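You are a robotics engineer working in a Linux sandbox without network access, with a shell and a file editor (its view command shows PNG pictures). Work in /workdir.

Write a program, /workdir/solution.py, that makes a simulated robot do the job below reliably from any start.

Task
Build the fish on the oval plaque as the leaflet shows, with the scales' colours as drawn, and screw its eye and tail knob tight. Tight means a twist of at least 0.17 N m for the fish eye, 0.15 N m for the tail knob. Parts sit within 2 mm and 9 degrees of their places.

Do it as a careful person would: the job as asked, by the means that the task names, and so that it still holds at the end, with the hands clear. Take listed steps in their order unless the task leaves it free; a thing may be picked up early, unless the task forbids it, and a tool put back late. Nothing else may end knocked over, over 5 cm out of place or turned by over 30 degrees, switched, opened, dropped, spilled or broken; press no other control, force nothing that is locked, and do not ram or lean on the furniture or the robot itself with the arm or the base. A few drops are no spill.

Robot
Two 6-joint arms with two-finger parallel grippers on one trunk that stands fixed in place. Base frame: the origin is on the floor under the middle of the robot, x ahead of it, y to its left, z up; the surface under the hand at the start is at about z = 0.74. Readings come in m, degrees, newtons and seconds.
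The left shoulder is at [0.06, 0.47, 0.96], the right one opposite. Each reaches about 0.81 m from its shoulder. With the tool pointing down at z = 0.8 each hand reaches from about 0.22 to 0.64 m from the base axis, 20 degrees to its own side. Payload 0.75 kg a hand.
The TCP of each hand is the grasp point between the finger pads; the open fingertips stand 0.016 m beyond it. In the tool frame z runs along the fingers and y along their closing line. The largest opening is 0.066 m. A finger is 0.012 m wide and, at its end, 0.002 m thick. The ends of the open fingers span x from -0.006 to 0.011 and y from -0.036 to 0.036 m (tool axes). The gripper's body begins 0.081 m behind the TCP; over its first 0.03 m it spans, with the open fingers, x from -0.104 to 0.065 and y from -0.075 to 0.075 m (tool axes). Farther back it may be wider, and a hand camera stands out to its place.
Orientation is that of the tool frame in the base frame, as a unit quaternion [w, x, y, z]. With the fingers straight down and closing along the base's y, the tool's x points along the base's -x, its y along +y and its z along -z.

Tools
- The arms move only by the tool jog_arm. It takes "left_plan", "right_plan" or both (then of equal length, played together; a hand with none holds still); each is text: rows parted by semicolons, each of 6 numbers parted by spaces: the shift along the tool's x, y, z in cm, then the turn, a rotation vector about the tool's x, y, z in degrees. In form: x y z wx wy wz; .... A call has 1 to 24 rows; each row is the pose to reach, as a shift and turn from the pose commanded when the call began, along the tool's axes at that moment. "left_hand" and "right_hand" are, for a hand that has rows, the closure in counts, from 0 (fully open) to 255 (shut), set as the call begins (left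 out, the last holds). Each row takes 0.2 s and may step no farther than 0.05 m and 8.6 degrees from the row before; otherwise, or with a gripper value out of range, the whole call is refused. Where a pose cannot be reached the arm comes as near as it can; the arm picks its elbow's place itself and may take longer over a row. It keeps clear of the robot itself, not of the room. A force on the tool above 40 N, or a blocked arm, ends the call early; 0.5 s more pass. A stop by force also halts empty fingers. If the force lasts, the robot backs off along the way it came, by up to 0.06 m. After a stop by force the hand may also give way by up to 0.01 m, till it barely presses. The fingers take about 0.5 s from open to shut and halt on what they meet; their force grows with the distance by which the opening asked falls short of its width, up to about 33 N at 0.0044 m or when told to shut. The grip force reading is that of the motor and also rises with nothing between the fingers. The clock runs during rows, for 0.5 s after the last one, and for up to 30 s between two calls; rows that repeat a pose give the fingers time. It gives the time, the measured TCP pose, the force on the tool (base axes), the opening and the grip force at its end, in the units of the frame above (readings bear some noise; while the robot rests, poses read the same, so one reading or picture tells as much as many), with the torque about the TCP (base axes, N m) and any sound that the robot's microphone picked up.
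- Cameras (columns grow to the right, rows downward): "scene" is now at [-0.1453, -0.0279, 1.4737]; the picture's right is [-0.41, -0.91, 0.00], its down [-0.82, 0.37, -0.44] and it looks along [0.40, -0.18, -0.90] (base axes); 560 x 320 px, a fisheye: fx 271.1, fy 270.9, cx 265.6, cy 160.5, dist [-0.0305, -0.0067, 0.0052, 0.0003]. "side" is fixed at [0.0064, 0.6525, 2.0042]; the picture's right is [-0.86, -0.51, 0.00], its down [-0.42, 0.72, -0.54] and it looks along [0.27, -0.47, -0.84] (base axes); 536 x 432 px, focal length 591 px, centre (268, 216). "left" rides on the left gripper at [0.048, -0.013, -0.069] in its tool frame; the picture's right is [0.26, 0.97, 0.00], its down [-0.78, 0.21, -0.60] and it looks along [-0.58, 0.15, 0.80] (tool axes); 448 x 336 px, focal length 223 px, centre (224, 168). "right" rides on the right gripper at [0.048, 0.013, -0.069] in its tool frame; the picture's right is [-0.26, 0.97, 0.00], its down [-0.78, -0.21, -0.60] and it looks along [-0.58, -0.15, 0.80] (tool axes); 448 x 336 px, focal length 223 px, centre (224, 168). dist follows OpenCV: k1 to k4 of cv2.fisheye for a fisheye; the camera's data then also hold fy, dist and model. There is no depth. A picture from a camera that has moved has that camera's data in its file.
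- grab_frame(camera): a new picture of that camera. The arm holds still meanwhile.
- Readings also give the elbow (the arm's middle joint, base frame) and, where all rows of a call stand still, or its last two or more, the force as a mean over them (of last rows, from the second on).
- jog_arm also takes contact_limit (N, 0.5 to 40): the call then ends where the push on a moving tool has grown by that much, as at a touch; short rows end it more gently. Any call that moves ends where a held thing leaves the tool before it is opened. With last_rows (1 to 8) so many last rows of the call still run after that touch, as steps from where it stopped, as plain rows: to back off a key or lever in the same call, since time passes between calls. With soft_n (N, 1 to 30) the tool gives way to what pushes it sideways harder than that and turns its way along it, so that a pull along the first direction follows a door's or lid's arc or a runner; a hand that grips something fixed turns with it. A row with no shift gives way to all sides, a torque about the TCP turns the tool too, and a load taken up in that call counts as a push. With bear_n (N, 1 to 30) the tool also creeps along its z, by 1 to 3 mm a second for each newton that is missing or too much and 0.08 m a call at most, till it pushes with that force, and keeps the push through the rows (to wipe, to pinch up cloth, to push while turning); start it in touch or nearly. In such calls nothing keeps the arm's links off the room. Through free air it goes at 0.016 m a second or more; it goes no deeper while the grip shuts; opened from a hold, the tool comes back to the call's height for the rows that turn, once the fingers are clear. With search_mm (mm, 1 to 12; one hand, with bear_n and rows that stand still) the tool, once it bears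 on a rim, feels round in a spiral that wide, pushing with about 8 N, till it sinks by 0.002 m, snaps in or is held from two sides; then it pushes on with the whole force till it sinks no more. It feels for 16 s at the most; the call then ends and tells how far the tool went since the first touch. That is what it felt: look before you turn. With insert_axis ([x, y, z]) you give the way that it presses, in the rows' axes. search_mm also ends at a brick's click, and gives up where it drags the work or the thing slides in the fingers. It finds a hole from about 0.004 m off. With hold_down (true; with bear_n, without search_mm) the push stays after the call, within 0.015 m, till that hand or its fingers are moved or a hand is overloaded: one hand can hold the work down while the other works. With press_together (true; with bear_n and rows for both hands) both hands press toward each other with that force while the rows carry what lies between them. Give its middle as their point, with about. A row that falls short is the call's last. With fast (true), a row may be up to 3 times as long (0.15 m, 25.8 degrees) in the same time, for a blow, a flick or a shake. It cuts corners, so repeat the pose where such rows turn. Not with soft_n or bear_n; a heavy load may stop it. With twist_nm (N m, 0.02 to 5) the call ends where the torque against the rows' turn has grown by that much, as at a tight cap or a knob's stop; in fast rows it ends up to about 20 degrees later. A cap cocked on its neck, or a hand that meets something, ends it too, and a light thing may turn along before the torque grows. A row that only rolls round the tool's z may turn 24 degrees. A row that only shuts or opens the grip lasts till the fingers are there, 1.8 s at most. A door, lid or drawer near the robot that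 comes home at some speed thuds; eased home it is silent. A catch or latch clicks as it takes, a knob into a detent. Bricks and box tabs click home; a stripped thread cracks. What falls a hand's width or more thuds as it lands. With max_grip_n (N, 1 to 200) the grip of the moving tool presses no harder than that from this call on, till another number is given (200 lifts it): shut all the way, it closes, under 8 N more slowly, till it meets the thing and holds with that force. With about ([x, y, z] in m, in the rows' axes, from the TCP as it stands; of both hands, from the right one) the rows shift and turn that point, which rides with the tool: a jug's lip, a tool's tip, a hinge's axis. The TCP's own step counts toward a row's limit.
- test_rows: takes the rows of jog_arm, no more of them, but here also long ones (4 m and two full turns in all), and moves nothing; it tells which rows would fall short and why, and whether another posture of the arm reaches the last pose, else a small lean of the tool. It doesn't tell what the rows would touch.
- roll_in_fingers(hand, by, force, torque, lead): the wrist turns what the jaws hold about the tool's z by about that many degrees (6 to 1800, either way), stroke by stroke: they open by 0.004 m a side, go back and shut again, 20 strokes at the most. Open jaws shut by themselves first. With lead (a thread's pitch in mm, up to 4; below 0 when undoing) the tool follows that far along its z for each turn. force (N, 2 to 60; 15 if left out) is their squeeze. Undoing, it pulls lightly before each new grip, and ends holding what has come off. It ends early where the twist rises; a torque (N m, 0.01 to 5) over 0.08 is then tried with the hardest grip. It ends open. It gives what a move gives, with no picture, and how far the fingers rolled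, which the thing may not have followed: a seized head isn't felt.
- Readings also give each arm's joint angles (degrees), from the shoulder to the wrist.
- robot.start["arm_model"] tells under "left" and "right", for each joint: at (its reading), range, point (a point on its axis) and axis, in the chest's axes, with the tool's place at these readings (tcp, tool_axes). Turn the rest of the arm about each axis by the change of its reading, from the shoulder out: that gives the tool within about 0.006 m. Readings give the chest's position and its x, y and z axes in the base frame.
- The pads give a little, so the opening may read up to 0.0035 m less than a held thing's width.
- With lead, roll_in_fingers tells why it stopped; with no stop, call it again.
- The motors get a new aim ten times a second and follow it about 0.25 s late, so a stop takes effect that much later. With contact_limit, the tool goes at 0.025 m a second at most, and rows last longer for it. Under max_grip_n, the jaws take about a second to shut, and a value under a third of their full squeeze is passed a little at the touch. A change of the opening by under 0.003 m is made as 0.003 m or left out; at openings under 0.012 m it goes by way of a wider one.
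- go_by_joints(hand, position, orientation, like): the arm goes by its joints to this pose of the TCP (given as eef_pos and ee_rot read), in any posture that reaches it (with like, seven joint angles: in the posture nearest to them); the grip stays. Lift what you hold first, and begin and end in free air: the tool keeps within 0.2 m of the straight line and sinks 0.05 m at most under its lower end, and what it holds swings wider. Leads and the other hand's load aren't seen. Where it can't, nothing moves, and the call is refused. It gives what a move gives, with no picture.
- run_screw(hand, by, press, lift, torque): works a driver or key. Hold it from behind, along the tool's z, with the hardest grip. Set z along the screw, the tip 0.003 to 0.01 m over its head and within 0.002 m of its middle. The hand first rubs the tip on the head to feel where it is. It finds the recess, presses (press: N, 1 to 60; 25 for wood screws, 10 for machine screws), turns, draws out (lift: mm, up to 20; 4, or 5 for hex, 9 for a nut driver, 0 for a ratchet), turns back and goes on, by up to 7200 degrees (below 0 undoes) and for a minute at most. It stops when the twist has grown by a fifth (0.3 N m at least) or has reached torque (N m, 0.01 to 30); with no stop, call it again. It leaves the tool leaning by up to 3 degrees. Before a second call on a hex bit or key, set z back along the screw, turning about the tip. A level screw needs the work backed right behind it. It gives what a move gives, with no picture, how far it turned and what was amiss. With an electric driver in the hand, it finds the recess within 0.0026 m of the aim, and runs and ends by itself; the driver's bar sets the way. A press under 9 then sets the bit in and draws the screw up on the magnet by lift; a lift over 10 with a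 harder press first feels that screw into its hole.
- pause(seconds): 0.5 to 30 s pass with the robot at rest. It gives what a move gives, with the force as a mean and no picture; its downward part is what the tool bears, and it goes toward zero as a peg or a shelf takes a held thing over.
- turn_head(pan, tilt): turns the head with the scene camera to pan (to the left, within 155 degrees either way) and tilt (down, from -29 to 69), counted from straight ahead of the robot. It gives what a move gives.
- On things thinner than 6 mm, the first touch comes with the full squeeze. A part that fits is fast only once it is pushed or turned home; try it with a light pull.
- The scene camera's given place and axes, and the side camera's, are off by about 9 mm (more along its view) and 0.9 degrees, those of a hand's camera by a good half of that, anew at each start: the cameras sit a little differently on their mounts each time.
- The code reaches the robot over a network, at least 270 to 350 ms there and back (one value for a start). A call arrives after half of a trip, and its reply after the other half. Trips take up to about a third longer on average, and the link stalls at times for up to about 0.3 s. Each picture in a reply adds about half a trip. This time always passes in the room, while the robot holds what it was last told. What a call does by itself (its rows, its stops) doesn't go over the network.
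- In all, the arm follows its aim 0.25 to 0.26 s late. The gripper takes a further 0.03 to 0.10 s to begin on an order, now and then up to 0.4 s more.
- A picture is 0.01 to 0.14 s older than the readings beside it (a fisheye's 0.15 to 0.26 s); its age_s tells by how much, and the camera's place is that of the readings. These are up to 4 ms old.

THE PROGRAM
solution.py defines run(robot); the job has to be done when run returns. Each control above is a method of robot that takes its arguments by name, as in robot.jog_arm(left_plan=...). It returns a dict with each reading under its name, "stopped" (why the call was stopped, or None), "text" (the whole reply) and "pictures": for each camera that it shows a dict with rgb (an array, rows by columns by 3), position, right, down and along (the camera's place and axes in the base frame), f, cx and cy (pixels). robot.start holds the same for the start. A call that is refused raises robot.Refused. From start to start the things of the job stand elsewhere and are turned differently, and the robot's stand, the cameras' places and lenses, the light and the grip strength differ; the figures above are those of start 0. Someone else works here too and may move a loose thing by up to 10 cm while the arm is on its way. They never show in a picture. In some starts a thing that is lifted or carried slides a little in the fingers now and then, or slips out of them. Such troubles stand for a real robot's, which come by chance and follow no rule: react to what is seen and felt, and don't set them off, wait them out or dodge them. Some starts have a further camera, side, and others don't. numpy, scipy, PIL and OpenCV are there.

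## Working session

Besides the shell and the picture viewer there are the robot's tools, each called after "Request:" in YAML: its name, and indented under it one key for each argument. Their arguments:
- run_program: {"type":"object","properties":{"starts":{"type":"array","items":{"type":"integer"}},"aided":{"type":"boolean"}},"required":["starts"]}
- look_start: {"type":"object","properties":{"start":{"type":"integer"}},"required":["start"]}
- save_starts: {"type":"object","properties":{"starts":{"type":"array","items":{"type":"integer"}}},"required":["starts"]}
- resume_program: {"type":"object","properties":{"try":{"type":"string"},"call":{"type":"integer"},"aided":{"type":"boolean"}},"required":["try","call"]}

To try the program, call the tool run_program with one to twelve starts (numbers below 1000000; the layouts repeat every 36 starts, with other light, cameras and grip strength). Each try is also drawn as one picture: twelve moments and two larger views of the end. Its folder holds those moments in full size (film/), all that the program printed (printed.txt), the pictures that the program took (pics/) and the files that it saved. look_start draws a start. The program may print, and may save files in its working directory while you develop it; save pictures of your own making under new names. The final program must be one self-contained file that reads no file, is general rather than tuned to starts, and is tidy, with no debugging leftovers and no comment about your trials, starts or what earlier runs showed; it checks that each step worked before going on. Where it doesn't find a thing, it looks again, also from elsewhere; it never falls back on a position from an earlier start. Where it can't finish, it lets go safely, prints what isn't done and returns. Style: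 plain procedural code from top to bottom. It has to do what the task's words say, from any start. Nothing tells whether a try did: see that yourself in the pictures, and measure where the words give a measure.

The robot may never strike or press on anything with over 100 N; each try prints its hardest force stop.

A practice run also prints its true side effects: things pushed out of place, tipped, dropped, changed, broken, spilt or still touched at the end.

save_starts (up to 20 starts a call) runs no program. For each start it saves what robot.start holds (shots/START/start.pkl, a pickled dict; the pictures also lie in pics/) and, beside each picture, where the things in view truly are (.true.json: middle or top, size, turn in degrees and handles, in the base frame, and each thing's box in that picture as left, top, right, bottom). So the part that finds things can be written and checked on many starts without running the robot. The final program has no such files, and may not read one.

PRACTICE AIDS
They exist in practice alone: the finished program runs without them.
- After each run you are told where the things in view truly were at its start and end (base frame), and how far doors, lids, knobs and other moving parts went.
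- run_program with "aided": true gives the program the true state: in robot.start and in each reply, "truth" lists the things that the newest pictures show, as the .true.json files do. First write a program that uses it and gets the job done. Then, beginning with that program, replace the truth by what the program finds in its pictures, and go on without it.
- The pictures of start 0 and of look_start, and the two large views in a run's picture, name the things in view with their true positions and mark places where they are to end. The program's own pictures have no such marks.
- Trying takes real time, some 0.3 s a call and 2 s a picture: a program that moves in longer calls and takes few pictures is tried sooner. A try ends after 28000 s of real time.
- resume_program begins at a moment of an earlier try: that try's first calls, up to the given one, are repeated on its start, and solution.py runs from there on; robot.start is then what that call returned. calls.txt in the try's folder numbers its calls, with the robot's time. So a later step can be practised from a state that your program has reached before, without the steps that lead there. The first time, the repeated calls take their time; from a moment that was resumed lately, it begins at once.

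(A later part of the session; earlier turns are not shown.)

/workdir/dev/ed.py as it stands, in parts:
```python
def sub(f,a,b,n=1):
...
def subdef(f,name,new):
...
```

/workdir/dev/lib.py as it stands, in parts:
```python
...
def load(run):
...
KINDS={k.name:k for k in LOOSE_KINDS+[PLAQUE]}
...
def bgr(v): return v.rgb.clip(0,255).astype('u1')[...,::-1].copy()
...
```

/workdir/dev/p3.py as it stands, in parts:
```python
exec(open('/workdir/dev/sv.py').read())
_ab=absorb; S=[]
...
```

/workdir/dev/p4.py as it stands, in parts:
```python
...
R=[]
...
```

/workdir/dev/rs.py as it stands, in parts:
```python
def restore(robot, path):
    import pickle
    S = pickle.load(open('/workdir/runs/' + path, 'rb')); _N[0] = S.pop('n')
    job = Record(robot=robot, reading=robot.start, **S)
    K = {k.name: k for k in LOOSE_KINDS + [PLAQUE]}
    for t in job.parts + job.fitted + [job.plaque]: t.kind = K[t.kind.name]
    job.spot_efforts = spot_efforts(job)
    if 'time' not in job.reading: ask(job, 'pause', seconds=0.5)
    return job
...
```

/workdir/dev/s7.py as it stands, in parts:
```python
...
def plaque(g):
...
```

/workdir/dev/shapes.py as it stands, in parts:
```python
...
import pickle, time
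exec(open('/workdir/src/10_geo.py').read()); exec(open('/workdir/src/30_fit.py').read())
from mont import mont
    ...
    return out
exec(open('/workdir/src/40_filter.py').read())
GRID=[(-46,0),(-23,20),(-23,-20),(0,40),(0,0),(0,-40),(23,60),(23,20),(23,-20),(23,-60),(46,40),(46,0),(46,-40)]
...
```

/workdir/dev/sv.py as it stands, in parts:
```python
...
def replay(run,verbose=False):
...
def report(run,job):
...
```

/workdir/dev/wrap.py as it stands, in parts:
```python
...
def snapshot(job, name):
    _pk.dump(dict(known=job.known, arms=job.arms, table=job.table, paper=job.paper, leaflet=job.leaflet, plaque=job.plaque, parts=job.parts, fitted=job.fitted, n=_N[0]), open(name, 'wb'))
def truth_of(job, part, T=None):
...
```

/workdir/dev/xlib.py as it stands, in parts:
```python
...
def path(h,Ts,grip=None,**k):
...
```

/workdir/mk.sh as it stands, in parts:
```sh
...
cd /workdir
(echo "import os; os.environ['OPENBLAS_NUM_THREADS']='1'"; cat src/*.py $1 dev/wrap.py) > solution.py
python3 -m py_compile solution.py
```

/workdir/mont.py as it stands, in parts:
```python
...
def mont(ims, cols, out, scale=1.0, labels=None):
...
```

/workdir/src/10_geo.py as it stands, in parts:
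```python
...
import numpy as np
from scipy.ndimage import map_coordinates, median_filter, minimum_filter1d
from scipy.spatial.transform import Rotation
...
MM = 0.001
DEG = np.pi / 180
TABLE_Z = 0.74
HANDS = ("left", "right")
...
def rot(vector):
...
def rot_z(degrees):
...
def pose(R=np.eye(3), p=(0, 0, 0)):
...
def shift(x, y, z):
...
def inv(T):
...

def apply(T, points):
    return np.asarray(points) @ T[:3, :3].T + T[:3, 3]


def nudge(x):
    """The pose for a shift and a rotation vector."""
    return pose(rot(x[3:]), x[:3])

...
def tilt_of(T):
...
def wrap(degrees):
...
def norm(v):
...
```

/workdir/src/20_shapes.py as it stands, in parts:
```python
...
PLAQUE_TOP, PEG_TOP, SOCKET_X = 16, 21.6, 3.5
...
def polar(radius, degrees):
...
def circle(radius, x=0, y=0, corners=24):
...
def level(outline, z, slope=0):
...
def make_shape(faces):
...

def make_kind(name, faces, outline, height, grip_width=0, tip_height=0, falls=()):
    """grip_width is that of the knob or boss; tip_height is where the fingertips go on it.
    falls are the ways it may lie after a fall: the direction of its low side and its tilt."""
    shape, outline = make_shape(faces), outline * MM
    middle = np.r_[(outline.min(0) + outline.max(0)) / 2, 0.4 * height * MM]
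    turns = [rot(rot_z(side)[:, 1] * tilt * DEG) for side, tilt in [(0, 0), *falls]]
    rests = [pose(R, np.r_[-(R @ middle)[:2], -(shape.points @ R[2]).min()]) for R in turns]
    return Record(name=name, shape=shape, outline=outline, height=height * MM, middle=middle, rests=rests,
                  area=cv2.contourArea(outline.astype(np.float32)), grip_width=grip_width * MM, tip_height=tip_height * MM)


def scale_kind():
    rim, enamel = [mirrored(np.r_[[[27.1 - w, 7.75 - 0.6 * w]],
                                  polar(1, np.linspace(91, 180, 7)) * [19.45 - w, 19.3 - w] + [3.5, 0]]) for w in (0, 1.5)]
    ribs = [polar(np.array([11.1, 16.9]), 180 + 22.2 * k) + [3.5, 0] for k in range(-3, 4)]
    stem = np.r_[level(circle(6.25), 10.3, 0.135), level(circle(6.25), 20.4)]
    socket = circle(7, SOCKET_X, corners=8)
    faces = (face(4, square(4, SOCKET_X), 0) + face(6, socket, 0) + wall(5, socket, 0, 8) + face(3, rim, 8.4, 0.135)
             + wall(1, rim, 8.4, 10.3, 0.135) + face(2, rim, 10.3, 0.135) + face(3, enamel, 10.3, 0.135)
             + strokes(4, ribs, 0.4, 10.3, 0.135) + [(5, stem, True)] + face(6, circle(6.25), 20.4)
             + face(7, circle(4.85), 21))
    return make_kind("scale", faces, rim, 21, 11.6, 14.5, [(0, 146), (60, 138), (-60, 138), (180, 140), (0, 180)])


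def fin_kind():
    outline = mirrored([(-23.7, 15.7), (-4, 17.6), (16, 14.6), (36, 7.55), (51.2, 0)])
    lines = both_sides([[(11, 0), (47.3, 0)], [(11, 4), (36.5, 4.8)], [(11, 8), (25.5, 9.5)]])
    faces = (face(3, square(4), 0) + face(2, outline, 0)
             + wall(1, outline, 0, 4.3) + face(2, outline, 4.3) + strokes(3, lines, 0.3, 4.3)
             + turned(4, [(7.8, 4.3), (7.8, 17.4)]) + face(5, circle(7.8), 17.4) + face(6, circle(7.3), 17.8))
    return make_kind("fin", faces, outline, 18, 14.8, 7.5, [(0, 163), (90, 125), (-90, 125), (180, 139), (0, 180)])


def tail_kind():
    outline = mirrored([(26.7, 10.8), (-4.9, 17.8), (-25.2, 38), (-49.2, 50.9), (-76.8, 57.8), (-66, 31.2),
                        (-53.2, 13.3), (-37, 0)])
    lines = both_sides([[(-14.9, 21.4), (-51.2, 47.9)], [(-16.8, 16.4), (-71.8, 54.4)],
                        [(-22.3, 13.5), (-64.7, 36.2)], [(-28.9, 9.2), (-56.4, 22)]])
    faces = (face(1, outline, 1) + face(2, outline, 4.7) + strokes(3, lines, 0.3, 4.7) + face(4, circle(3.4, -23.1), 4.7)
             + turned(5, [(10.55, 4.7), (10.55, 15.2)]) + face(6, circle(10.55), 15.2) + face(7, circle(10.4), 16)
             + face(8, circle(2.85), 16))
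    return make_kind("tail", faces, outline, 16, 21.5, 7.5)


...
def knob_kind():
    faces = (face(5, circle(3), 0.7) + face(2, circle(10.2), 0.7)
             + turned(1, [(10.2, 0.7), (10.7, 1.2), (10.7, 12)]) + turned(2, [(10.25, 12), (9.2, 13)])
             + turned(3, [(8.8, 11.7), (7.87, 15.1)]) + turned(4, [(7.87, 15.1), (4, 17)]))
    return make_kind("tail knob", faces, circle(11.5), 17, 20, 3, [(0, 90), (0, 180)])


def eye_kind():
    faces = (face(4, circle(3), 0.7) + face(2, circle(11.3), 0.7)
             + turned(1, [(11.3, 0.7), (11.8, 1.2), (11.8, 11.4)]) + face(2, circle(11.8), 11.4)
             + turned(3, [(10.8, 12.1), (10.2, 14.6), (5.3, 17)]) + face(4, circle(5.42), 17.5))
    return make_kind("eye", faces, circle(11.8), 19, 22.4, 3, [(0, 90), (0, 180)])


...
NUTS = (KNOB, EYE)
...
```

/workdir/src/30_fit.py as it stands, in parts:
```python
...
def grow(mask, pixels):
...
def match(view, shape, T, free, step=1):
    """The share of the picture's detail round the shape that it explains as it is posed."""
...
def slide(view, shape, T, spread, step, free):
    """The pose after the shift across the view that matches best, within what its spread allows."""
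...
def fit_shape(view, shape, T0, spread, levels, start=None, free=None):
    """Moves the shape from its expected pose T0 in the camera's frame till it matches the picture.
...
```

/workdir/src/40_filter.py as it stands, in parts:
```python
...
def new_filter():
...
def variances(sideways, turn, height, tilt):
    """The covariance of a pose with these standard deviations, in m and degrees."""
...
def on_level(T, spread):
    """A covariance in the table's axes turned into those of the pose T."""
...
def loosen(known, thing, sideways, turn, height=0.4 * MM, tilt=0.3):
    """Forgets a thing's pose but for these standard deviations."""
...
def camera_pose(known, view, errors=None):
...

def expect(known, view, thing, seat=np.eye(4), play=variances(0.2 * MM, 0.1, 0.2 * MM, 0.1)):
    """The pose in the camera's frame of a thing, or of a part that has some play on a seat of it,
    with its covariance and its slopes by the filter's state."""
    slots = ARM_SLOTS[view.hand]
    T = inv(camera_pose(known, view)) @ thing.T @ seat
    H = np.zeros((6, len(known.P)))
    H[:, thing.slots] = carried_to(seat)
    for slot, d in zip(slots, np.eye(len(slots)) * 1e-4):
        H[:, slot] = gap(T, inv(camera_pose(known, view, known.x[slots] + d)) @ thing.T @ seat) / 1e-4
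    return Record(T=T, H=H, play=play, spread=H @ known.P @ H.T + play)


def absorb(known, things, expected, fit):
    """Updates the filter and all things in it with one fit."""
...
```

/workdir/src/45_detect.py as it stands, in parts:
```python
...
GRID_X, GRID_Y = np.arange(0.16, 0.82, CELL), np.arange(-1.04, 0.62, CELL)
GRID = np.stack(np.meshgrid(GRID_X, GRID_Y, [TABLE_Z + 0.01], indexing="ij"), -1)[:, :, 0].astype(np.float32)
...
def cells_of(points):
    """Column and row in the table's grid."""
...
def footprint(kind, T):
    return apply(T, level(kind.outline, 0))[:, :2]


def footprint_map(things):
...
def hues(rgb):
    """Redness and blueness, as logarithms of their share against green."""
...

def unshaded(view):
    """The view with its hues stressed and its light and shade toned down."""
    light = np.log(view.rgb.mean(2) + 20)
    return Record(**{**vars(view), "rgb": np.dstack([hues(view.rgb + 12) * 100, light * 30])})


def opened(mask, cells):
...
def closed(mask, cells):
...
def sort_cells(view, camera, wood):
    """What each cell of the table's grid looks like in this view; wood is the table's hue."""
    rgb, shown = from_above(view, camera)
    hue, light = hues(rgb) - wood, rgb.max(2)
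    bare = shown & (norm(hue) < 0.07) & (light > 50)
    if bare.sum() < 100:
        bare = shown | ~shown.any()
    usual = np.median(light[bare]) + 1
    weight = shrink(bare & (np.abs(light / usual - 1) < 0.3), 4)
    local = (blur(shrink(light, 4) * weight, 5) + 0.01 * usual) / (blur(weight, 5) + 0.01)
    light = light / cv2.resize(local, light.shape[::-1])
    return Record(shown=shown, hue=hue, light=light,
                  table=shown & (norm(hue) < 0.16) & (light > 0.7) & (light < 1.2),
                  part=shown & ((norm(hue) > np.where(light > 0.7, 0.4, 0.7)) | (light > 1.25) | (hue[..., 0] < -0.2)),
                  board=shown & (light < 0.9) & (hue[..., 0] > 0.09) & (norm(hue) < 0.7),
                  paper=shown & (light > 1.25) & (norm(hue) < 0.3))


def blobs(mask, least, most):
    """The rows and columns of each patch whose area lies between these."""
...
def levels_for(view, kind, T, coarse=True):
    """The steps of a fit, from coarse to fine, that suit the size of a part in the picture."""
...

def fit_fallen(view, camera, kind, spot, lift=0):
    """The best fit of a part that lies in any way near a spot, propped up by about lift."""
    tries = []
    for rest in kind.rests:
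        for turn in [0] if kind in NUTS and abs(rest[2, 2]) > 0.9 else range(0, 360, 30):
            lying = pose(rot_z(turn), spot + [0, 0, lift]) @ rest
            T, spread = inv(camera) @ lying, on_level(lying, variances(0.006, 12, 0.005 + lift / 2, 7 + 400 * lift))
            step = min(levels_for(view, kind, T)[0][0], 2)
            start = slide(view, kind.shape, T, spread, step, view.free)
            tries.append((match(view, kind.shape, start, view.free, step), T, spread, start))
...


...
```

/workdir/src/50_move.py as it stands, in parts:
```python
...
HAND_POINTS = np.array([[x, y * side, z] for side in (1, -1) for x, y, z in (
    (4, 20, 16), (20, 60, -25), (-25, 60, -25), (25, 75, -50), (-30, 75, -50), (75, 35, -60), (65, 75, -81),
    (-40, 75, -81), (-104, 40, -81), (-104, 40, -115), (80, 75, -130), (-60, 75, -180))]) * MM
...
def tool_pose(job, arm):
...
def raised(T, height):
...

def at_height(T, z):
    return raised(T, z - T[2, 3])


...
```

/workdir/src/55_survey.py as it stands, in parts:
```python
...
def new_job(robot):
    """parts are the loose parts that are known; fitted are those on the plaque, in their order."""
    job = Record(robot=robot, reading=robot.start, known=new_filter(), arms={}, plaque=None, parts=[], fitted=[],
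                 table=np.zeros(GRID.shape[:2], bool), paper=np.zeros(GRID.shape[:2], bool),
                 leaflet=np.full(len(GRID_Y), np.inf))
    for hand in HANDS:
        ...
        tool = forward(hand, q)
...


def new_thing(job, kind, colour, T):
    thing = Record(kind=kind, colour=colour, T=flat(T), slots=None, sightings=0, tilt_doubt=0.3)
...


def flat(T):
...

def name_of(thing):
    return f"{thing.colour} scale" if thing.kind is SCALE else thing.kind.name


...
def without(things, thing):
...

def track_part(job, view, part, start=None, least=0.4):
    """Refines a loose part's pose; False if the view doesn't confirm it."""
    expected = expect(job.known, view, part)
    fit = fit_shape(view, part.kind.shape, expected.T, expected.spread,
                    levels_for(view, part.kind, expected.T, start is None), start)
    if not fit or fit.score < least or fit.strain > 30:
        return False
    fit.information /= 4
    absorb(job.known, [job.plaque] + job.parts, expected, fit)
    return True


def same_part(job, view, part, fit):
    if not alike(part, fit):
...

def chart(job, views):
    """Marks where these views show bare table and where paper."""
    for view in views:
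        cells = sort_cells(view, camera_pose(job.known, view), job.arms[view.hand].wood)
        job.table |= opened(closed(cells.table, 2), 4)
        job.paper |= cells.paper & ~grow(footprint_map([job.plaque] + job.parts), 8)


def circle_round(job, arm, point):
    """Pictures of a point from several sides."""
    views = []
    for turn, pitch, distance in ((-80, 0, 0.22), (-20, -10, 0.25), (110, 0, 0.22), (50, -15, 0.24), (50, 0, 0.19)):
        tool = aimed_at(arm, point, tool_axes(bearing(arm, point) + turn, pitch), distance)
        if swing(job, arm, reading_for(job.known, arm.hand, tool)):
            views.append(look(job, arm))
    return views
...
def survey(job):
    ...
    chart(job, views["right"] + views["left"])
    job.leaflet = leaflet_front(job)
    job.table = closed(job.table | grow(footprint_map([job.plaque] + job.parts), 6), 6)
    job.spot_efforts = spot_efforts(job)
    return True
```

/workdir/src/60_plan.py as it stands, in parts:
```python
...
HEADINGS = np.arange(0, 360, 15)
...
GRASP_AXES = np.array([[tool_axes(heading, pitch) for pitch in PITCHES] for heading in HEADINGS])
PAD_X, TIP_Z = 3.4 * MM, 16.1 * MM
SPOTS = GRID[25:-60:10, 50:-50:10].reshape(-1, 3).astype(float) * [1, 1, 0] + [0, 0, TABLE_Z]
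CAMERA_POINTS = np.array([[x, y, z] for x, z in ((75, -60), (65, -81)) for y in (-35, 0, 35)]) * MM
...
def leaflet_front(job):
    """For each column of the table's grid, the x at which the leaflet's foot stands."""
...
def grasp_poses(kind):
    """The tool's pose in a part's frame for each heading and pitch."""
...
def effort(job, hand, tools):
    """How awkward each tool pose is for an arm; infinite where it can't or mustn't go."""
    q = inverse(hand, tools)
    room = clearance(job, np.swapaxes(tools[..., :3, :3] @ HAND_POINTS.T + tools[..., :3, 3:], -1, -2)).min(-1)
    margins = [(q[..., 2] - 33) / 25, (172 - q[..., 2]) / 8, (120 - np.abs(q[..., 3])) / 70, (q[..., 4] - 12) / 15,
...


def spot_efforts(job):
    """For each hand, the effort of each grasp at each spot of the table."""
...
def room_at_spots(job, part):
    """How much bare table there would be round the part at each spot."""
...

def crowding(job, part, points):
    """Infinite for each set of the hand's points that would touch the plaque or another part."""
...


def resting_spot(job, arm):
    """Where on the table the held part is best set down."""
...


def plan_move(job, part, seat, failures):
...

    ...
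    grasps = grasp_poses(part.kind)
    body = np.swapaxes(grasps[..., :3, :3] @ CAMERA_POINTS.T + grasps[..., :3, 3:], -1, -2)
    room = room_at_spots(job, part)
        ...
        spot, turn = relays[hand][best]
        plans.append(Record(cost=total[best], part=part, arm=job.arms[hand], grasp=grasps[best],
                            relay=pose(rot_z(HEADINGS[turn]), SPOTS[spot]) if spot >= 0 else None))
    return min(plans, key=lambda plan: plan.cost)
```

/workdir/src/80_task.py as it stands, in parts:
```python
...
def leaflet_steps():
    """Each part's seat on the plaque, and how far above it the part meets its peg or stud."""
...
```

```bash
cd /workdir && cp -r src src_022 && cat > /tmp/e.py <<'E'
exec(open('/workdir/dev/ed.py').read())
# ---- shapes
f='src/20_shapes.py'
subdef(f,'make_kind','''
def all_round(middle, outline, slope=0):
    """Grips across an outline from every side."""
    return [(middle, np.r_[way, -slope * way[0]], np.ptp(outline @ way)) for way in polar(1, np.arange(0, 180, 10))]


def make_kind(name, faces, outline, height, grip_width=0, tip_height=0, falls=(), grips=()):
    """grip_width is that of the knob or boss; tip_height is where the fingertips go on it.

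    falls are the ways it may lie after a fall: the direction of its low side and its tilt.
    grips are further ways to hold it then: the middle, the closing line and the width.
    """
    shape, outline = make_shape(faces), outline * MM
    middle = np.r_[(outline.min(0) + outline.max(0)) / 2, 0.4 * height * MM]
    turns = [rot(rot_z(side)[:, 1] * tilt * DEG) for side, tilt in [(0, 0), *falls]]
    rests = [pose(R, np.r_[-(R @ middle)[:2], -(shape.points @ R[2]).min()]) for R in turns]
    return Record(name=name, shape=shape, outline=outline, area=cv2.contourArea(outline.astype(np.float32)),
                  height=height * MM, grip_width=grip_width * MM, tip_height=tip_height * MM, rests=rests, grips=grips)
''')
sub(f,'''[(0, 146), (60, 138), (-60, 138), (180, 140), (0, 180)])''','''[(0, 146), (60, 138), (-60, 138), (180, 140), (0, 180)],
                     all_round((4.5, 0, 8.75), rim, 0.135) + all_round((SOCKET_X, 0, 1), socket))''')
sub(f,'''[(0, 163), (90, 125), (-90, 125), (180, 139), (0, 180)])''','''[(0, 163), (90, 125), (-90, 125), (180, 139), (0, 180)],
                     [((-4, 0, 2.2), (0, 1, 0), 35), ((22, 7, 2.2), (0, 0, 1), 4), ((22, -7, 2.2), (0, 0, 1), 4)])''')
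sub(f,'''16, 21.5, 7.5)''','''16, 21.5, 7.5, [(180, 170), (75, 150), (-75, 150)],
                     [((2, 0, 2.8), (0, 1, 0), 34)])''')
sub(f,'''17, 20, 3, [(0, 90), (0, 180)])''','''17, 20, 3, [(0, 90), (0, 180)],
                     all_round((0, 0, 6), circle(10.2)))''')
sub(f,'''19, 22.4, 3, [(0, 90), (0, 180)])''','''19, 22.4, 3, [(0, 90), (0, 180)],
                     all_round((0, 0, 6), circle(11.4)))''')

# ---- filter
f='src/40_filter.py'
sub(f,'''def expect(known, view, thing, seat=np.eye(4), play=variances(0.2 * MM, 0.1, 0.2 * MM, 0.1)):''','''RIGID = variances(0.2 * MM, 0.1, 0.2 * MM, 0.1)


def expect(known, view, thing, seat=np.eye(4), play=RIGID):''')

# ---- detect
f='src/45_detect.py'
subdef(f,'fit_fallen','''
def ways_to_lie(view, camera, kind, spot, lift):
    """The poses that fit best for a part that lies in any way near a spot, propped up by about lift."""
    tries = []
    for rest in kind.rests:
        for turn in [0] if kind in NUTS and abs(rest[2, 2]) > 0.9 else range(0, 360, 30):
            lying = pose(rot_z(turn), spot + [0, 0, lift]) @ rest
            T, spread = inv(camera) @ lying, on_level(lying, variances(0.008, 12, 0.004 + lift / 2, 6 + 400 * lift))
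            step = min(levels_for(view, kind, T)[0][0], 2)
            start = slide(view, kind.shape, T, spread, step, view.free)
            tries.append((match(view, kind.shape, start, view.free, step), T, spread, start))
    fits = [fit_shape(view, kind.shape, T, spread, levels_for(view, kind, T), start)
            for _, T, spread, start in sorted(tries, key=lambda entry: -entry[0])[:12]]
    return [camera @ fit.T for fit in sorted(filter(None, fits), key=lambda fit: 0.003 * fit.strain - fit.score)[:5]]
''')
subdef(f,'unshaded','''
def altered(record, **changes):
    return Record(**{**vars(record), **changes})


def unshaded(view):
    """The view with its hues stressed and its light and shade toned down."""
    return altered(view, rgb=np.dstack([hues(view.rgb + 12) * 100, np.log(view.rgb.mean(2) + 20) * 30]))
''')
E
python3 /tmp/e.py; cat dev/f1.py dev/sv.py dev/p4.py; grep -E "=====|TRUE" runs/022_start37/dbg.txt | cut -c1-200 | head -8
```

```text
exec(open('/workdir/dev/lib.py').read())
O=[]
for run in sorted(os.path.basename(r) for r in glob.glob('/workdir/runs/022_*'))[int(sys.argv[1])::2]:
    L,V=stream(run); seen={}
    for e in L:
        if e['what']=='call' and e['n'] in V:
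            v=V[e['n']]
            for t in e['r'].get('truth') or []:
                k=KINDS.get(t['name'].split()[-1])
                if k in (SCALE,FIN) and t['centre'][2]<.76 and t['tilt']>100:
                    T=inv(v.C)@pose(p=t['centre'][:2]+[.74]); d=norm(T[:3,3]); key=(round(t['centre'][0],2),round(t['centre'][1],2),d<.16)
                    if d<.33 and T[2,3]>.05 and share_shown(v,SCALE,T)==1 and seen.get(key,0)<2:
                        seen[key]=seen.get(key,0)+1; t0=time.time(); f=fit_fallen(unshaded(v),v.C,k,np.array(t['centre'][:2]+[.74]))
                        O.append(dict(v=v,T=f.T,kind=k.name,score=f.score,tilt=t['tilt'],d=d,dt=time.time()-t0))
pickle.dump(O,open('/tmp/f%s.pkl'%sys.argv[1],'wb'))
exec(open('/workdir/dev/lib.py').read())
from collections import Counter
def dbg(*a): pass
def first_views(run,n=20):
    f=open('/workdir/runs/'+run+'/log.bin','rb'); V=[]; truth={}
    while len(V)<n:
        try: e=pickle.load(f)
        except EOFError: break
        if e['what']=='view':
            v=Record(**e['view']); v.rgb=v.rgb.astype('f4'); V.append(v)
        if e['what']=='call':
            for t in e['r'].get('truth') or []: truth[(t['name'],round(t['centre'][0],2),round(t['centre'][1],2))]=t
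    return V,list(truth.values())
def replay(run,verbose=False):
    V,truth=first_views(run); it=iter(V); G=globals()
    job=Record(robot=None,reading={h+'_width':.066 for h in HANDS},known=new_filter(),arms={},plaque=None,parts=[],fitted=[],table=np.zeros(GRID.shape[:2],bool),paper=np.zeros(GRID.shape[:2],bool),leaflet=np.full(len(GRID_Y),np.inf))
    for h in HANDS:
        m=[v.mount for v in V if v.hand==h][0]
        job.arms[h]=Record(hand=h,command=np.eye(4),stated_mount=m,mount=m,wood=None,load=None)
    def look(job,arm):
        v=next(it); v.mount=arm.mount; v.free=~finger_mask(v,arm.mount); enter_view(job.known,v); return v
    G['look']=look; G['swing']=lambda *a:True; G['spot_efforts']=lambda j:None
    try: ok=survey(job)
    except StopIteration: ok=False
    job.V=V; job.truth=truth; job.ok=ok
    return job
def report(run,job):
    if not job.ok: print(run,'NO PLAQUE'); return
    want=Counter(name_of(s) for s in leaflet_steps()); have=Counter(name_of(p) for p in job.parts)
    t=[t for t in job.truth if 'plaque' in t['name']]
    pe=(apply(job.plaque.T,OVAL_MIDDLE)[:2]-t[0]['centre'][:2])*1e3 if t else None
    print(run,'missing',dict(want-have),'extra',dict(have-want),'plaque',pe,t and '%.1f'%wrap(yaw_of(job.plaque.T)-t[0]['yaw']),flush=True)
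if __name__=='__main__' and sys.argv[0].endswith('sv.py'):
    for run in sorted(sum([[os.path.basename(r) for r in glob.glob('/workdir/runs/%s%s'%(a,'' if '_' in a else '_*'))] for a in sys.argv[1:]],[])):
        report(run,replay(run))
exec(open('/workdir/dev/lib.py').read())
OFF={'scale':-5.3,'fin':-13.7,'tail':25}
R=[]
for run,V,truth in cached(half=int(sys.argv[1])):
    K,PT,_=pickle.load(open('/workdir/cache/'+run+'.k','rb')); plaque=Record(kind=PLAQUE,T=PT)
    TT=[(KINDS[k],t['name'].split()[0] if k=='scale' else 'brass',pose(rot_z(t['yaw']),t['centre'][:2]+[.74])@shift(OFF[k]*MM,0,0)) for t in truth for k in OFF if t['name'].endswith(k)]
    for i,v in enumerate(V):
        C=camera_pose(K,v); cells=sort_cells(v,C,v.wood); skip=footprint_map([plaque]); F=[]
        for b,blob in enumerate(blobs(opened(closed(cells.part & ~skip, 2) & cells.shown, 1), 180e-6, 0.012)):
            guesses=[]
            for kind in LOOSE_KINDS:
                if 0.45 < len(blob) * CELL ** 2 / kind.area < 2:
                    guesses += [(o, kind, inv(C) @ T) for o, T in match_outline(kind, blob, cells.shown, [0] if kind in NUTS else range(0, 360, 15))[:4]]
            for o,kind,T in guesses:
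                if o > max(0.45, max(g[0] for g in guesses) - 0.12):
                    f=fit_shape(v, kind.shape, T, ON_TABLE, levels_for(v, kind, T), T)
                    if f: F.append(dict(b=b,o=o,kind=kind.name,T=f.T,W=C@f.T,score=f.score,strain=f.strain,colour=colour_of(v,kind,f.T,v.wood),shown=share_shown(v,kind,f.T)))
        R.append(dict(run=run,i=i,F=F,C=C,truth=[dict(kind=k.name,colour=c,W=W,shown=share_shown(v,k,inv(C)@W),dist=norm((inv(C)@W)[:3,3]),steep=norm((inv(C)@W)[:3,3])/(C[2,3]-.74)) for k,c,W in TT]))
pickle.dump(R,open('/tmp/det%s.pkl'%sys.argv[1],'wb'))
55 ===== fin [ 0.52 -0.76]
63 TRUE []
77 ===== tail knob [ 0.49 -0.44]
85 TRUE []
123 ===== teal scale [ 0.42 -0.71]
131 TRUE [('fish fin', [0.362, -0.692, 0.749], 14.0, 0, [0.74, 0.758]), ('teal fish scale', [0.45, -0.775, 0.75], -2.0, 138, [0.723, 0.776])]
144 ===== red scale [ 0.31 -0.7 ]
153 TRUE [('fish fin', [0.363, -0.692, 0.749], 14.0, 0, [0.74, 0.758]), ('red fish scale', [0.328, -0.647, 0.749], -49.0, 146, [0.728, 0.77])]
```

```bash
cd /workdir && cat > /tmp/e.py <<'E'
exec(open('/workdir/dev/ed.py').read())
sub('src/20_shapes.py','''16, 21.5, 7.5, [(180, 170), (75, 150), (-75, 150)],
                     [((2, 0, 2.8), (0, 1, 0), 34)])''','''16, 21.5, 7.5)''')
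# ---- survey
f='src/55_survey.py'
subdef(f,'new_thing','''
def new_thing(job, kind, colour, T, fallen=False):
    """A fallen part is one that doesn't stand upright on the table."""
    thing = Record(kind=kind, colour=colour, T=T if fallen else flat(T), slots=None, sightings=0, fallen=fallen)
    loosen(job.known, thing, 0.03, 15)
    return thing
''')
sub(f,'''def name_of(thing):''','''def lowest(kind, T):
    return apply(T, kind.shape.points)[:, 2].min()


def name_of(thing):''')
subdef(f,'track_part','''
def track_part(job, view, part, start=None, least=0.4):
    """Refines a loose part's pose, trusting its distance least; False if the view doesn't confirm it."""
    ray = np.r_[(inv(part.T) @ camera_pose(job.known, view))[:3, 3], 0, 0, 0] * (0.06 if part.kind in NUTS else 0.007)
    expected = expect(job.known, view, part, play=RIGID + np.outer(ray, ray))
    fit = fit_shape(unshaded(view) if part.fallen else view, part.kind.shape, expected.T, expected.spread,
                    levels_for(view, part.kind, expected.T, start is None), start)
    if not fit or fit.score < least or fit.strain > 30:
        return False
    fit.information /= 4
    absorb(job.known, [job.plaque] + job.parts, expected, fit)
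    return True
''')
sub(f,'''    """parts are the loose parts that are known; fitted are those on the plaque, in their order."""
    job = Record(robot=robot, reading=robot.start, known=new_filter(), arms={}, plaque=None, parts=[], fitted=[],
                 table=''','''    """parts are the loose parts that are known; fitted are the steps that are done, in their order."""
    job = Record(robot=robot, reading=robot.start, known=new_filter(), arms={}, plaque=None, parts=[], fitted=[],
                 steps=leaflet_steps(), table=''')
f='src/50_move.py'
sub(f,'''def at_height(T, z):''','''def backed(tool, distance):
    return tool @ shift(0, 0, -distance)


def at_height(T, z):''')
sub('src/10_geo.py','''def apply(T, points):
    return np.asarray(points) @ T[:3, :3].T + T[:3, 3]
''','''def apply(T, points):
    return np.asarray(points) @ T[:3, :3].T + T[:3, 3]


def apply_each(poses, points):
    return points @ np.swapaxes(poses[..., :3, :3], -1, -2) + poses[..., None, :3, 3]
''')
# ---- plan
f='src/60_plan.py'
sub(f,'np.swapaxes(tools[..., :3, :3] @ HAND_POINTS.T + tools[..., :3, 3:], -1, -2)','apply_each(tools, HAND_POINTS)')
sub(f,'np.swapaxes(grasps[..., :3, :3] @ CAMERA_POINTS.T + grasps[..., :3, 3:], -1, -2)','apply_each(grasps, CAMERA_POINTS)')
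sub(f,'''PAD_X, TIP_Z = 3.4 * MM, 16.1 * MM
''','''PAD_X, TIP_Z, LEEWAY = 3.4 * MM, 16.1 * MM, 24 * MM
PAD = np.array([PAD_X, 0, TIP_Z - 4 * MM])
''')
sub(f,'''arm=job.arms[hand], grasp=grasps[best],
''','''arm=job.arms[hand], grasp=grasps[best], width=part.kind.grip_width,
''')
subdef(f,'resting_spot','')
open('/workdir/'+f,'a').write('''def hand_outline(width):
    """The hand's points for fingers this far apart, and the room that each should have under it."""
    tips = np.array([[x, side * (width / 2 + 2 * MM), TIP_Z] for x in (-1.4 * MM, 8.3 * MM) for side in (1, -1)])
    body = HAND_POINTS[HAND_POINTS[:, 2] < 0]
    return np.r_[tips, body], np.r_[np.full(len(tips), 1.5 * MM), np.full(len(body), 8 * MM)]


def further_grasps(kind):
    """The tool's pose and the width for each of a kind's further grips in which the fingers clear the rest of it."""
    for middle, closing, width in kind.grips:
        for side in (1, -1):
            axes = Rotation.align_vectors([closing], [[0, side, 0]])[0].as_matrix()
            for turn in range(0, 360, 8):
                grasp = pose(axes @ rot([0, turn * DEG, 0]), np.array(middle) * MM) @ shift(*-PAD)
                x, y, z = (apply(inv(grasp), kind.shape.points) - PAD).T / MM
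                if not ((np.abs(y) > width / 2 + 3) & (z < 5.5) & (np.abs(x) < 8 - 0.3 * z)).any():
                    yield grasp, width * MM


def plan_righting(job, part, failures):
    """A grasp on a fallen part from which the hand can turn it as nearly upright as may be."""
    grasps, widths = zip(*further_grasps(part.kind),
                         *((grasp, part.kind.grip_width) for grasp in grasp_poses(part.kind).reshape(-1, 4, 4)))
    tools = part.T @ np.array(grasps)
    points, room = (np.array(values) for values in zip(*map(hand_outline, widths)))
    points = apply_each(tools, points)
    above = points[..., 2] - TABLE_Z - room
    things = without(job.parts, part) + [altered(step, T=job.plaque.T @ step.seat) for step in job.fitted]
    relief = np.max([PEG_TOP * MM * grow(footprint_map([job.plaque]), 1)] + [
        (apply(thing.T, thing.kind.shape.points)[:, 2].max() - TABLE_Z) * grow(footprint_map([thing]), 1)
        for thing in things], axis=0)
    cost = np.where(above.min(1) < 0, np.inf, np.clip((under(relief, points) - above).max(1) / (2 * MM), 0, 8))
    cost += np.array([max(140 - tilt_of(grasp), 0) / 9 for grasp in grasps])
    cost += np.random.default_rng(failures).random(len(cost)) * min(failures, 4)
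    totals = {hand: effort(job, hand, tools) + cost for hand in HANDS}
    hand = min(HANDS, key=lambda hand: totals[hand].min())
    best = totals[hand].argmin()
    return Record(cost=totals[hand][best], part=part, arm=job.arms[hand], grasp=grasps[best], width=widths[best], relay=None)


def resting_pose(job, arm):
    """Where on the table the held part is best let go, as nearly upright as the hand's way of holding it allows."""
    axis = np.cross(-arm.held[2, :3], [0, 0, 1])
    points, room = hand_outline(arm.width + 0.012)
    poses, costs = [], []
    for tilt in range(0, 101, 5):
        T = pose(rot(axis / (norm(axis) + 1e-9) * tilt * DEG))
        T = raised(T, -lowest(arm.load.kind, T))
        fall = max(0, (room - apply(T @ inv(arm.held), points)[:, 2]).max())
        if fall < 0.03 or not tilt:
            poses += [pose(rot_z(turn)) @ raised(T, fall) for turn in HEADINGS]
            costs += [tilt / 8 + fall / 0.004] * len(HEADINGS)
    room = room_at_spots(job, arm.load)
    detours = 5 * norm(SPOTS - tool_pose(job, arm)[:3, 3]) + 200 * np.maximum(0.025 - room, 0)
    spots = np.argsort(detours + np.minimum(job.spot_efforts[arm.hand].min((1, 2)), 100))[:80:2]
    poses = np.array([shift(*SPOTS[spot]) @ np.array(poses) for spot in spots])
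    total = np.minimum(effort(job, arm.hand, poses @ inv(arm.held)), 100) + costs + detours[spots, None]
    return poses[np.unravel_index(total.argmin(), total.shape)]


''')
subdef(f,'crowding','''
def under(heights, points):
    """The values that a map of the table's grid has under these points."""
    column, row = np.moveaxis(np.clip(cells_of(points), 0, np.array(heights.shape[::-1]) - 1), -1, 0)
    return heights[row, column]


def crowding(job, part, points):
    """Infinite for each set of the hand's points that would touch the plaque or another part."""
    heights = np.maximum(0.028 * grow(footprint_map(without(job.parts, part)), 10),
                         0.05 * grow(footprint_map([job.plaque]), 2))
    return np.where((points[..., 2] < TABLE_Z + under(heights, points)).any(-1), np.inf, 0)
''')
sub('src/45_detect.py','''    return apply(T, level(kind.outline, 0))[:, :2]''','''    return apply(T, level(kind.outline, kind.height / 3))[:, :2]''')
E
python3 /tmp/e.py; cat > dev/m1.py <<'E'
exec(open('/workdir/dev/sv.py').read())
runs=sorted(os.path.basename(r) for r in glob.glob('/workdir/runs/021_*'))[int(sys.argv[1])::2]
for run in runs:
    job=replay(run); report(run,job)
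    for t in job.parts+[job.plaque]+job.steps: t.kind=t.kind.name
    pickle.dump(job,open('/workdir/cache/job_'+run+'.j','wb'))
E
time (python3 dev/m1.py 0 & python3 dev/m1.py 1; wait)
```

```text
021_start36 missing {} extra {} plaque [-2.78 -4.38] -0.3
021_start37 missing {} extra {} plaque [-1.45 -6.71] -0.4Traceback (most recent call last):
  File "/workdir/dev/m1.py", line 5, in <module>
    for t in job.parts+[job.plaque]+job.steps: t.kind=t.kind.name
                                    ^^^^^^^^^
AttributeError: 'types.SimpleNamespace' object has no attribute 'steps'
Traceback (most recent call last):
  File "/workdir/dev/m1.py", line 5, in <module>
    for t in job.parts+[job.plaque]+job.steps: t.kind=t.kind.name
                                    ^^^^^^^^^
AttributeError: 'types.SimpleNamespace' object has no attribute 'steps'

real	0m17.401s
user	0m33.565s
sys	0m0.319s
```

```bash
cd /workdir && sed -i 's/parts=\[\],fitted=\[\],table/parts=[],fitted=[],steps=leaflet_steps(),table/' dev/sv.py && sed -i "s#glob.glob('/workdir/runs/021_\*')#glob.glob('/workdir/runs/02[01]_*')#" dev/m1.py && (python3 dev/m1.py 0 > /tmp/o0 & python3 dev/m1.py 1 > /tmp/o1; wait); cat /tmp/o0 /tmp/o1; cat >> dev/lib.py <<'E'
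def jobs(pat='*',half=None):
    fs=sorted(glob.glob('/workdir/cache/job_'+pat+'.j'))
    for f in fs if half is None else fs[half::2]:
        job=pickle.load(open(f,'rb'))
        for t in job.parts+[job.plaque]+job.steps: t.kind=KINDS[t.kind]
        yield os.path.basename(f)[4:-2],job
E
cat > /tmp/a.py <<'E'
exec(open('/workdir/dev/lib.py').read())
ims=[];lab=[]
for run,job in jobs('021*'):
    im=np.zeros(GRID.shape,np.uint8); im[closed(job.table,25)]=(90,60,60); im[job.table]=(150,150,150); im[GRID[...,0]>job.leaflet]=(0,120,0); im[footprint_map(job.parts)]=(0,0,255); im[footprint_map([job.plaque])]=(0,70,130)
    ims.append(cv2.resize(im[::-1,::-1],None,fx=.5,fy=.5,interpolation=cv2.INTER_AREA)); lab.append(run[4:])
mont(ims,3,'/workdir/v/a.png',1,lab)
E
python3 /tmp/a.py
```

```text
020_start14 missing {} extra {} plaque [-4.1  -4.22] -0.0
020_start20 missing {} extra {'tail knob': 1, 'white scale': 1} plaque [ 4.94 -2.52] 0.5
020_start3 missing {} extra {'white scale': 1} plaque [-9.48  2.25] 0.1
021_start36 missing {} extra {} plaque [-2.78 -4.38] -0.3
021_start40 missing {'teal scale': 1, 'red scale': 1, 'tail knob': 1, 'eye': 1} extra {'white scale': 1} plaque [5.16 4.  ] -0.1
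021_start42 missing {} extra {} plaque [-3.42 -1.4 ] 0.1
021_start44 missing {} extra {} plaque [-3.82 -1.68] -0.3
021_start47 missing {} extra {'tail knob': 1} plaque [ 0.96 -2.7 ] -0.3
021_start49 missing {} extra {} plaque [0.86 0.88] 0.3
020_start2 missing {'fin': 1} extra {} plaque [ 3.13 -1.92] 0.6
020_start27 missing {'fin': 1, 'teal scale': 1, 'head': 1} extra {'white scale': 3} plaque [ 3.09 -0.22] -0.5
020_start9 missing {'red scale': 1} extra {} plaque [ -3.32 -11.13] -1.4
021_start37 missing {} extra {} plaque [-1.45 -6.71] -0.4
021_start41 missing {'teal scale': 1, 'red scale': 1, 'white scale': 2, 'eye': 1} extra {} plaque [ 7.31 -5.97] -0.5
021_start43 missing {} extra {} plaque [-2.01  0.06] -0.5
021_start46 missing {'teal scale': 2, 'eye': 1} extra {} plaque [-4.11 -3.07] -1.6
021_start48 missing {'teal scale': 1, 'head': 1} extra {} plaque [-1.03  0.55] 0.1
021_start51 missing {'head': 1, 'tail knob': 1} extra {'white scale': 1} plaque [7.15 3.71] 0.4
```

View /workdir/v/a.png

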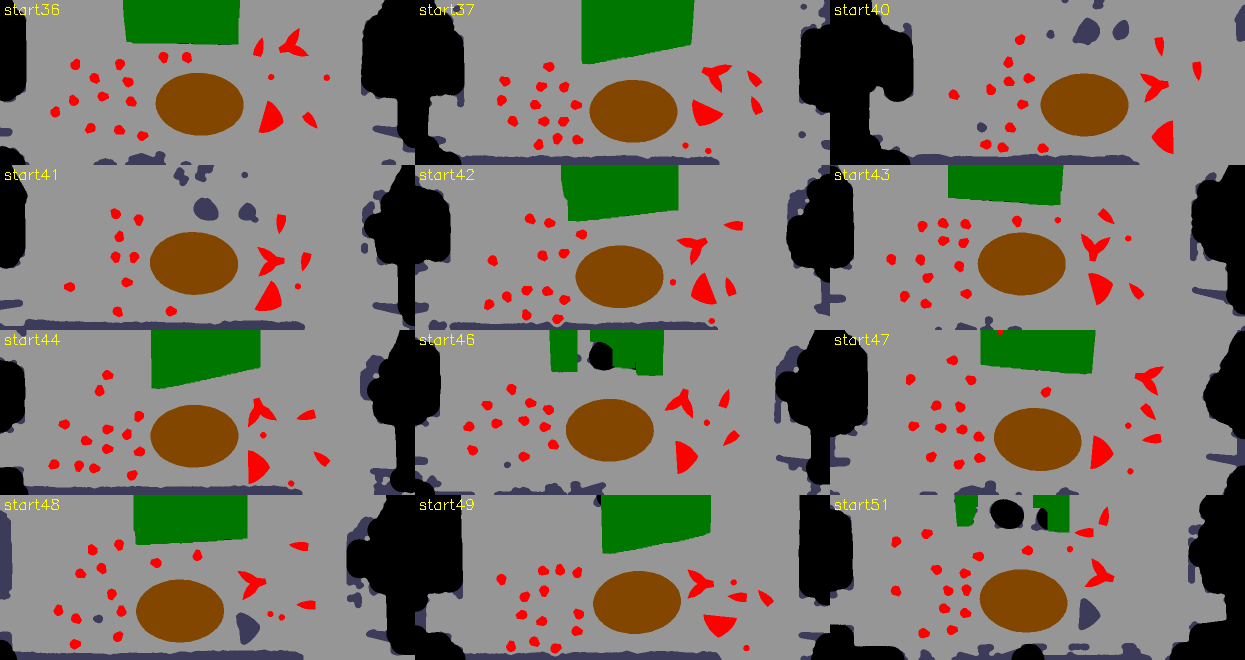

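```bash
cd /workdir && cat > /tmp/a.py <<'E'
exec(open('/workdir/dev/lib.py').read())
ims=[];lab=[]
for s in (40,41,46,51):
  for run,job in jobs('021_start%d'%s):
    for i in (2,3,10,11):
        ims.append(cv2.resize(bgr(job.V[i]),None,fx=.75,fy=.75,interpolation=cv2.INTER_AREA)); lab.append(run[9:]+' %d'%i)
mont(ims,4,'/workdir/v/a.png',1,lab)
E
python3 /tmp/a.py; ls shots | wc -l; python3 -c "
import json,glob
print(json.load(open(glob.glob('/workdir/shots/1/pics/*scene*true.json')[0]))[:2])"
```

```text
36Traceback (most recent call last):
  File "<string>", line 3, in <module>
    print(json.load(open(glob.glob('/workdir/shots/1/pics/*scene*true.json')[0]))[:2])
          ~~~~~~~~~~~~~~~~~~~~~~~~~~~~~~~~~~~~~~~~~~~~~~~~~~~~~~~~~~~~~~~~~~~~~~~^^^^
KeyError: slice(None, 2, None)
```

View /workdir/v/a.png

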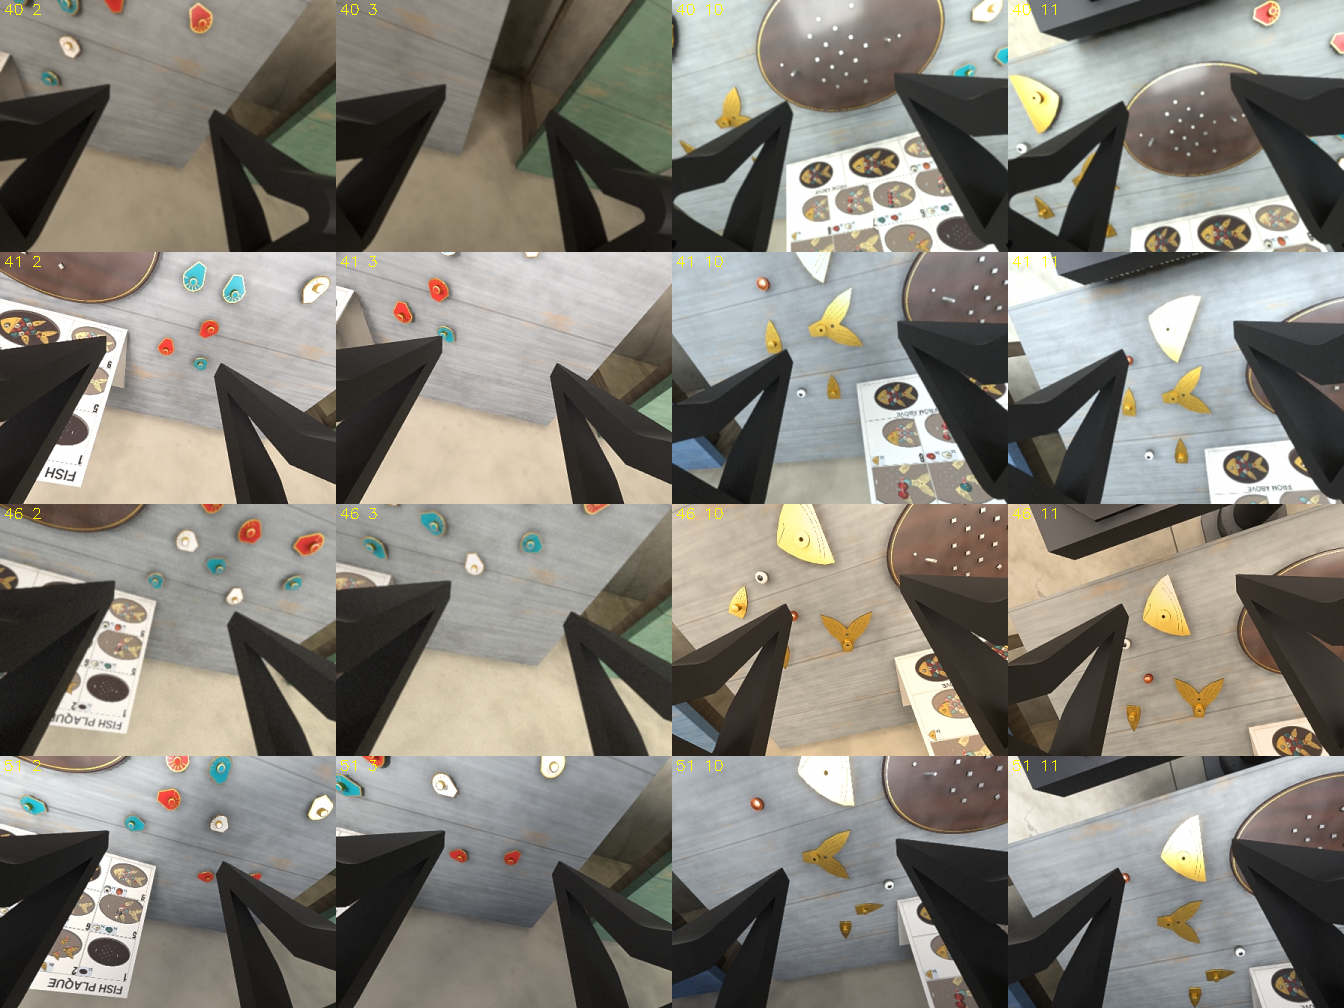

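```bash
cd /workdir && cat > /tmp/e.py <<'E'
exec(open('/workdir/dev/ed.py').read())
f='src/45_detect.py'
sub(f,'''    return Record(shown=shown, hue=hue, light=light,
                  table=shown & (norm(hue) < 0.16) & (light > 0.7) & (light < 1.2),''','''    contrast = cv2.morphologyEx(np.dstack([np.log(light + 0.1), hue]), cv2.MORPH_GRADIENT, np.ones((5, 5))).max(2)
    return Record(shown=shown, busy=~grow(~shown, 2) & (contrast > 0.22),
                  table=shown & (norm(hue) < 0.2) & (light > 0.5) & (light < 1.25),''')
sub(f,''' & (norm(hue) < 0.7),
                  paper=shown & (light > 1.25) & (norm(hue) < 0.3))''',''' & (norm(hue) < 0.7))''')
f='src/55_survey.py'
subdef(f,'chart','''
def chart(job, views):
    """Maps the bare table and, for each column of its grid, the x at which the leaflet's foot stands."""
    sorts = [sort_cells(view, camera_pose(job.known, view), job.arms[view.hand].wood) for view in views]
    shown = sum(cells.shown for cells in sorts)
    known = grow(footprint_map([job.plaque] + job.parts), 11)
    busy = sum(grow(cells.busy, 2) for cells in sorts) > 0.4 * shown + 0.1
    printed = opened(closed(busy & ~known & (GRID[..., 0] > 0.5), 16), 14)
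    leaflet = max(blobs(printed, 0.01, 1), key=len, default=np.zeros((0, 2), int))
    front = np.full(len(GRID_Y), 9.0)
    np.minimum.at(front, leaflet[:, 1], GRID_X[leaflet[:, 0]])
    job.leaflet = median_filter(front, 41)
    plain = sum(cells.table for cells in sorts) > 0.5 * shown
    job.table = closed((plain & ~busy) | known, 2) & (GRID[..., 0] < job.leaflet)
''')
sub(f,'''    job.leaflet = leaflet_front(job)
    job.table = closed(job.table | grow(footprint_map([job.plaque] + job.parts), 6), 6)
''','')
sub(f,'''steps=leaflet_steps(), table=np.zeros(GRID.shape[:2], bool), paper=np.zeros(GRID.shape[:2], bool),
                 leaflet=''','''steps=leaflet_steps(), leaflet=''')
subdef('src/60_plan.py','leaflet_front','')
sub('src/10_geo.py',', minimum_filter1d','')
sub('dev/wrap.py','paper=job.paper, ','steps=job.steps, ')
sub('dev/rs.py','job.fitted + [','job.fitted + job.steps + [')
E
python3 /tmp/e.py; cat > /tmp/a.py <<'E'
exec(open('/workdir/dev/lib.py').read())
ims=[];lab=[]
for run,job in jobs('02*'):
    old=job.leaflet; chart(job,job.V[:15])
    im=np.zeros(GRID.shape,np.uint8); im[closed(job.table,25)]=(90,60,60); im[job.table]=(150,150,150); im[GRID[...,0]>job.leaflet]=(0,120,0); im[footprint_map(job.parts)]=(0,0,255); im[footprint_map([job.plaque])]=(0,70,130)
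    im[abs(GRID[...,0]-old)<.003]=(255,255,255)
    ims.append(cv2.resize(im[::-1,::-1],None,fx=.5,fy=.5,interpolation=cv2.INTER_AREA)); lab.append(run[4:])
mont(ims,3,'/workdir/v/a.png',1,lab)
E
python3 /tmp/a.py
```

```text
(no output)
```

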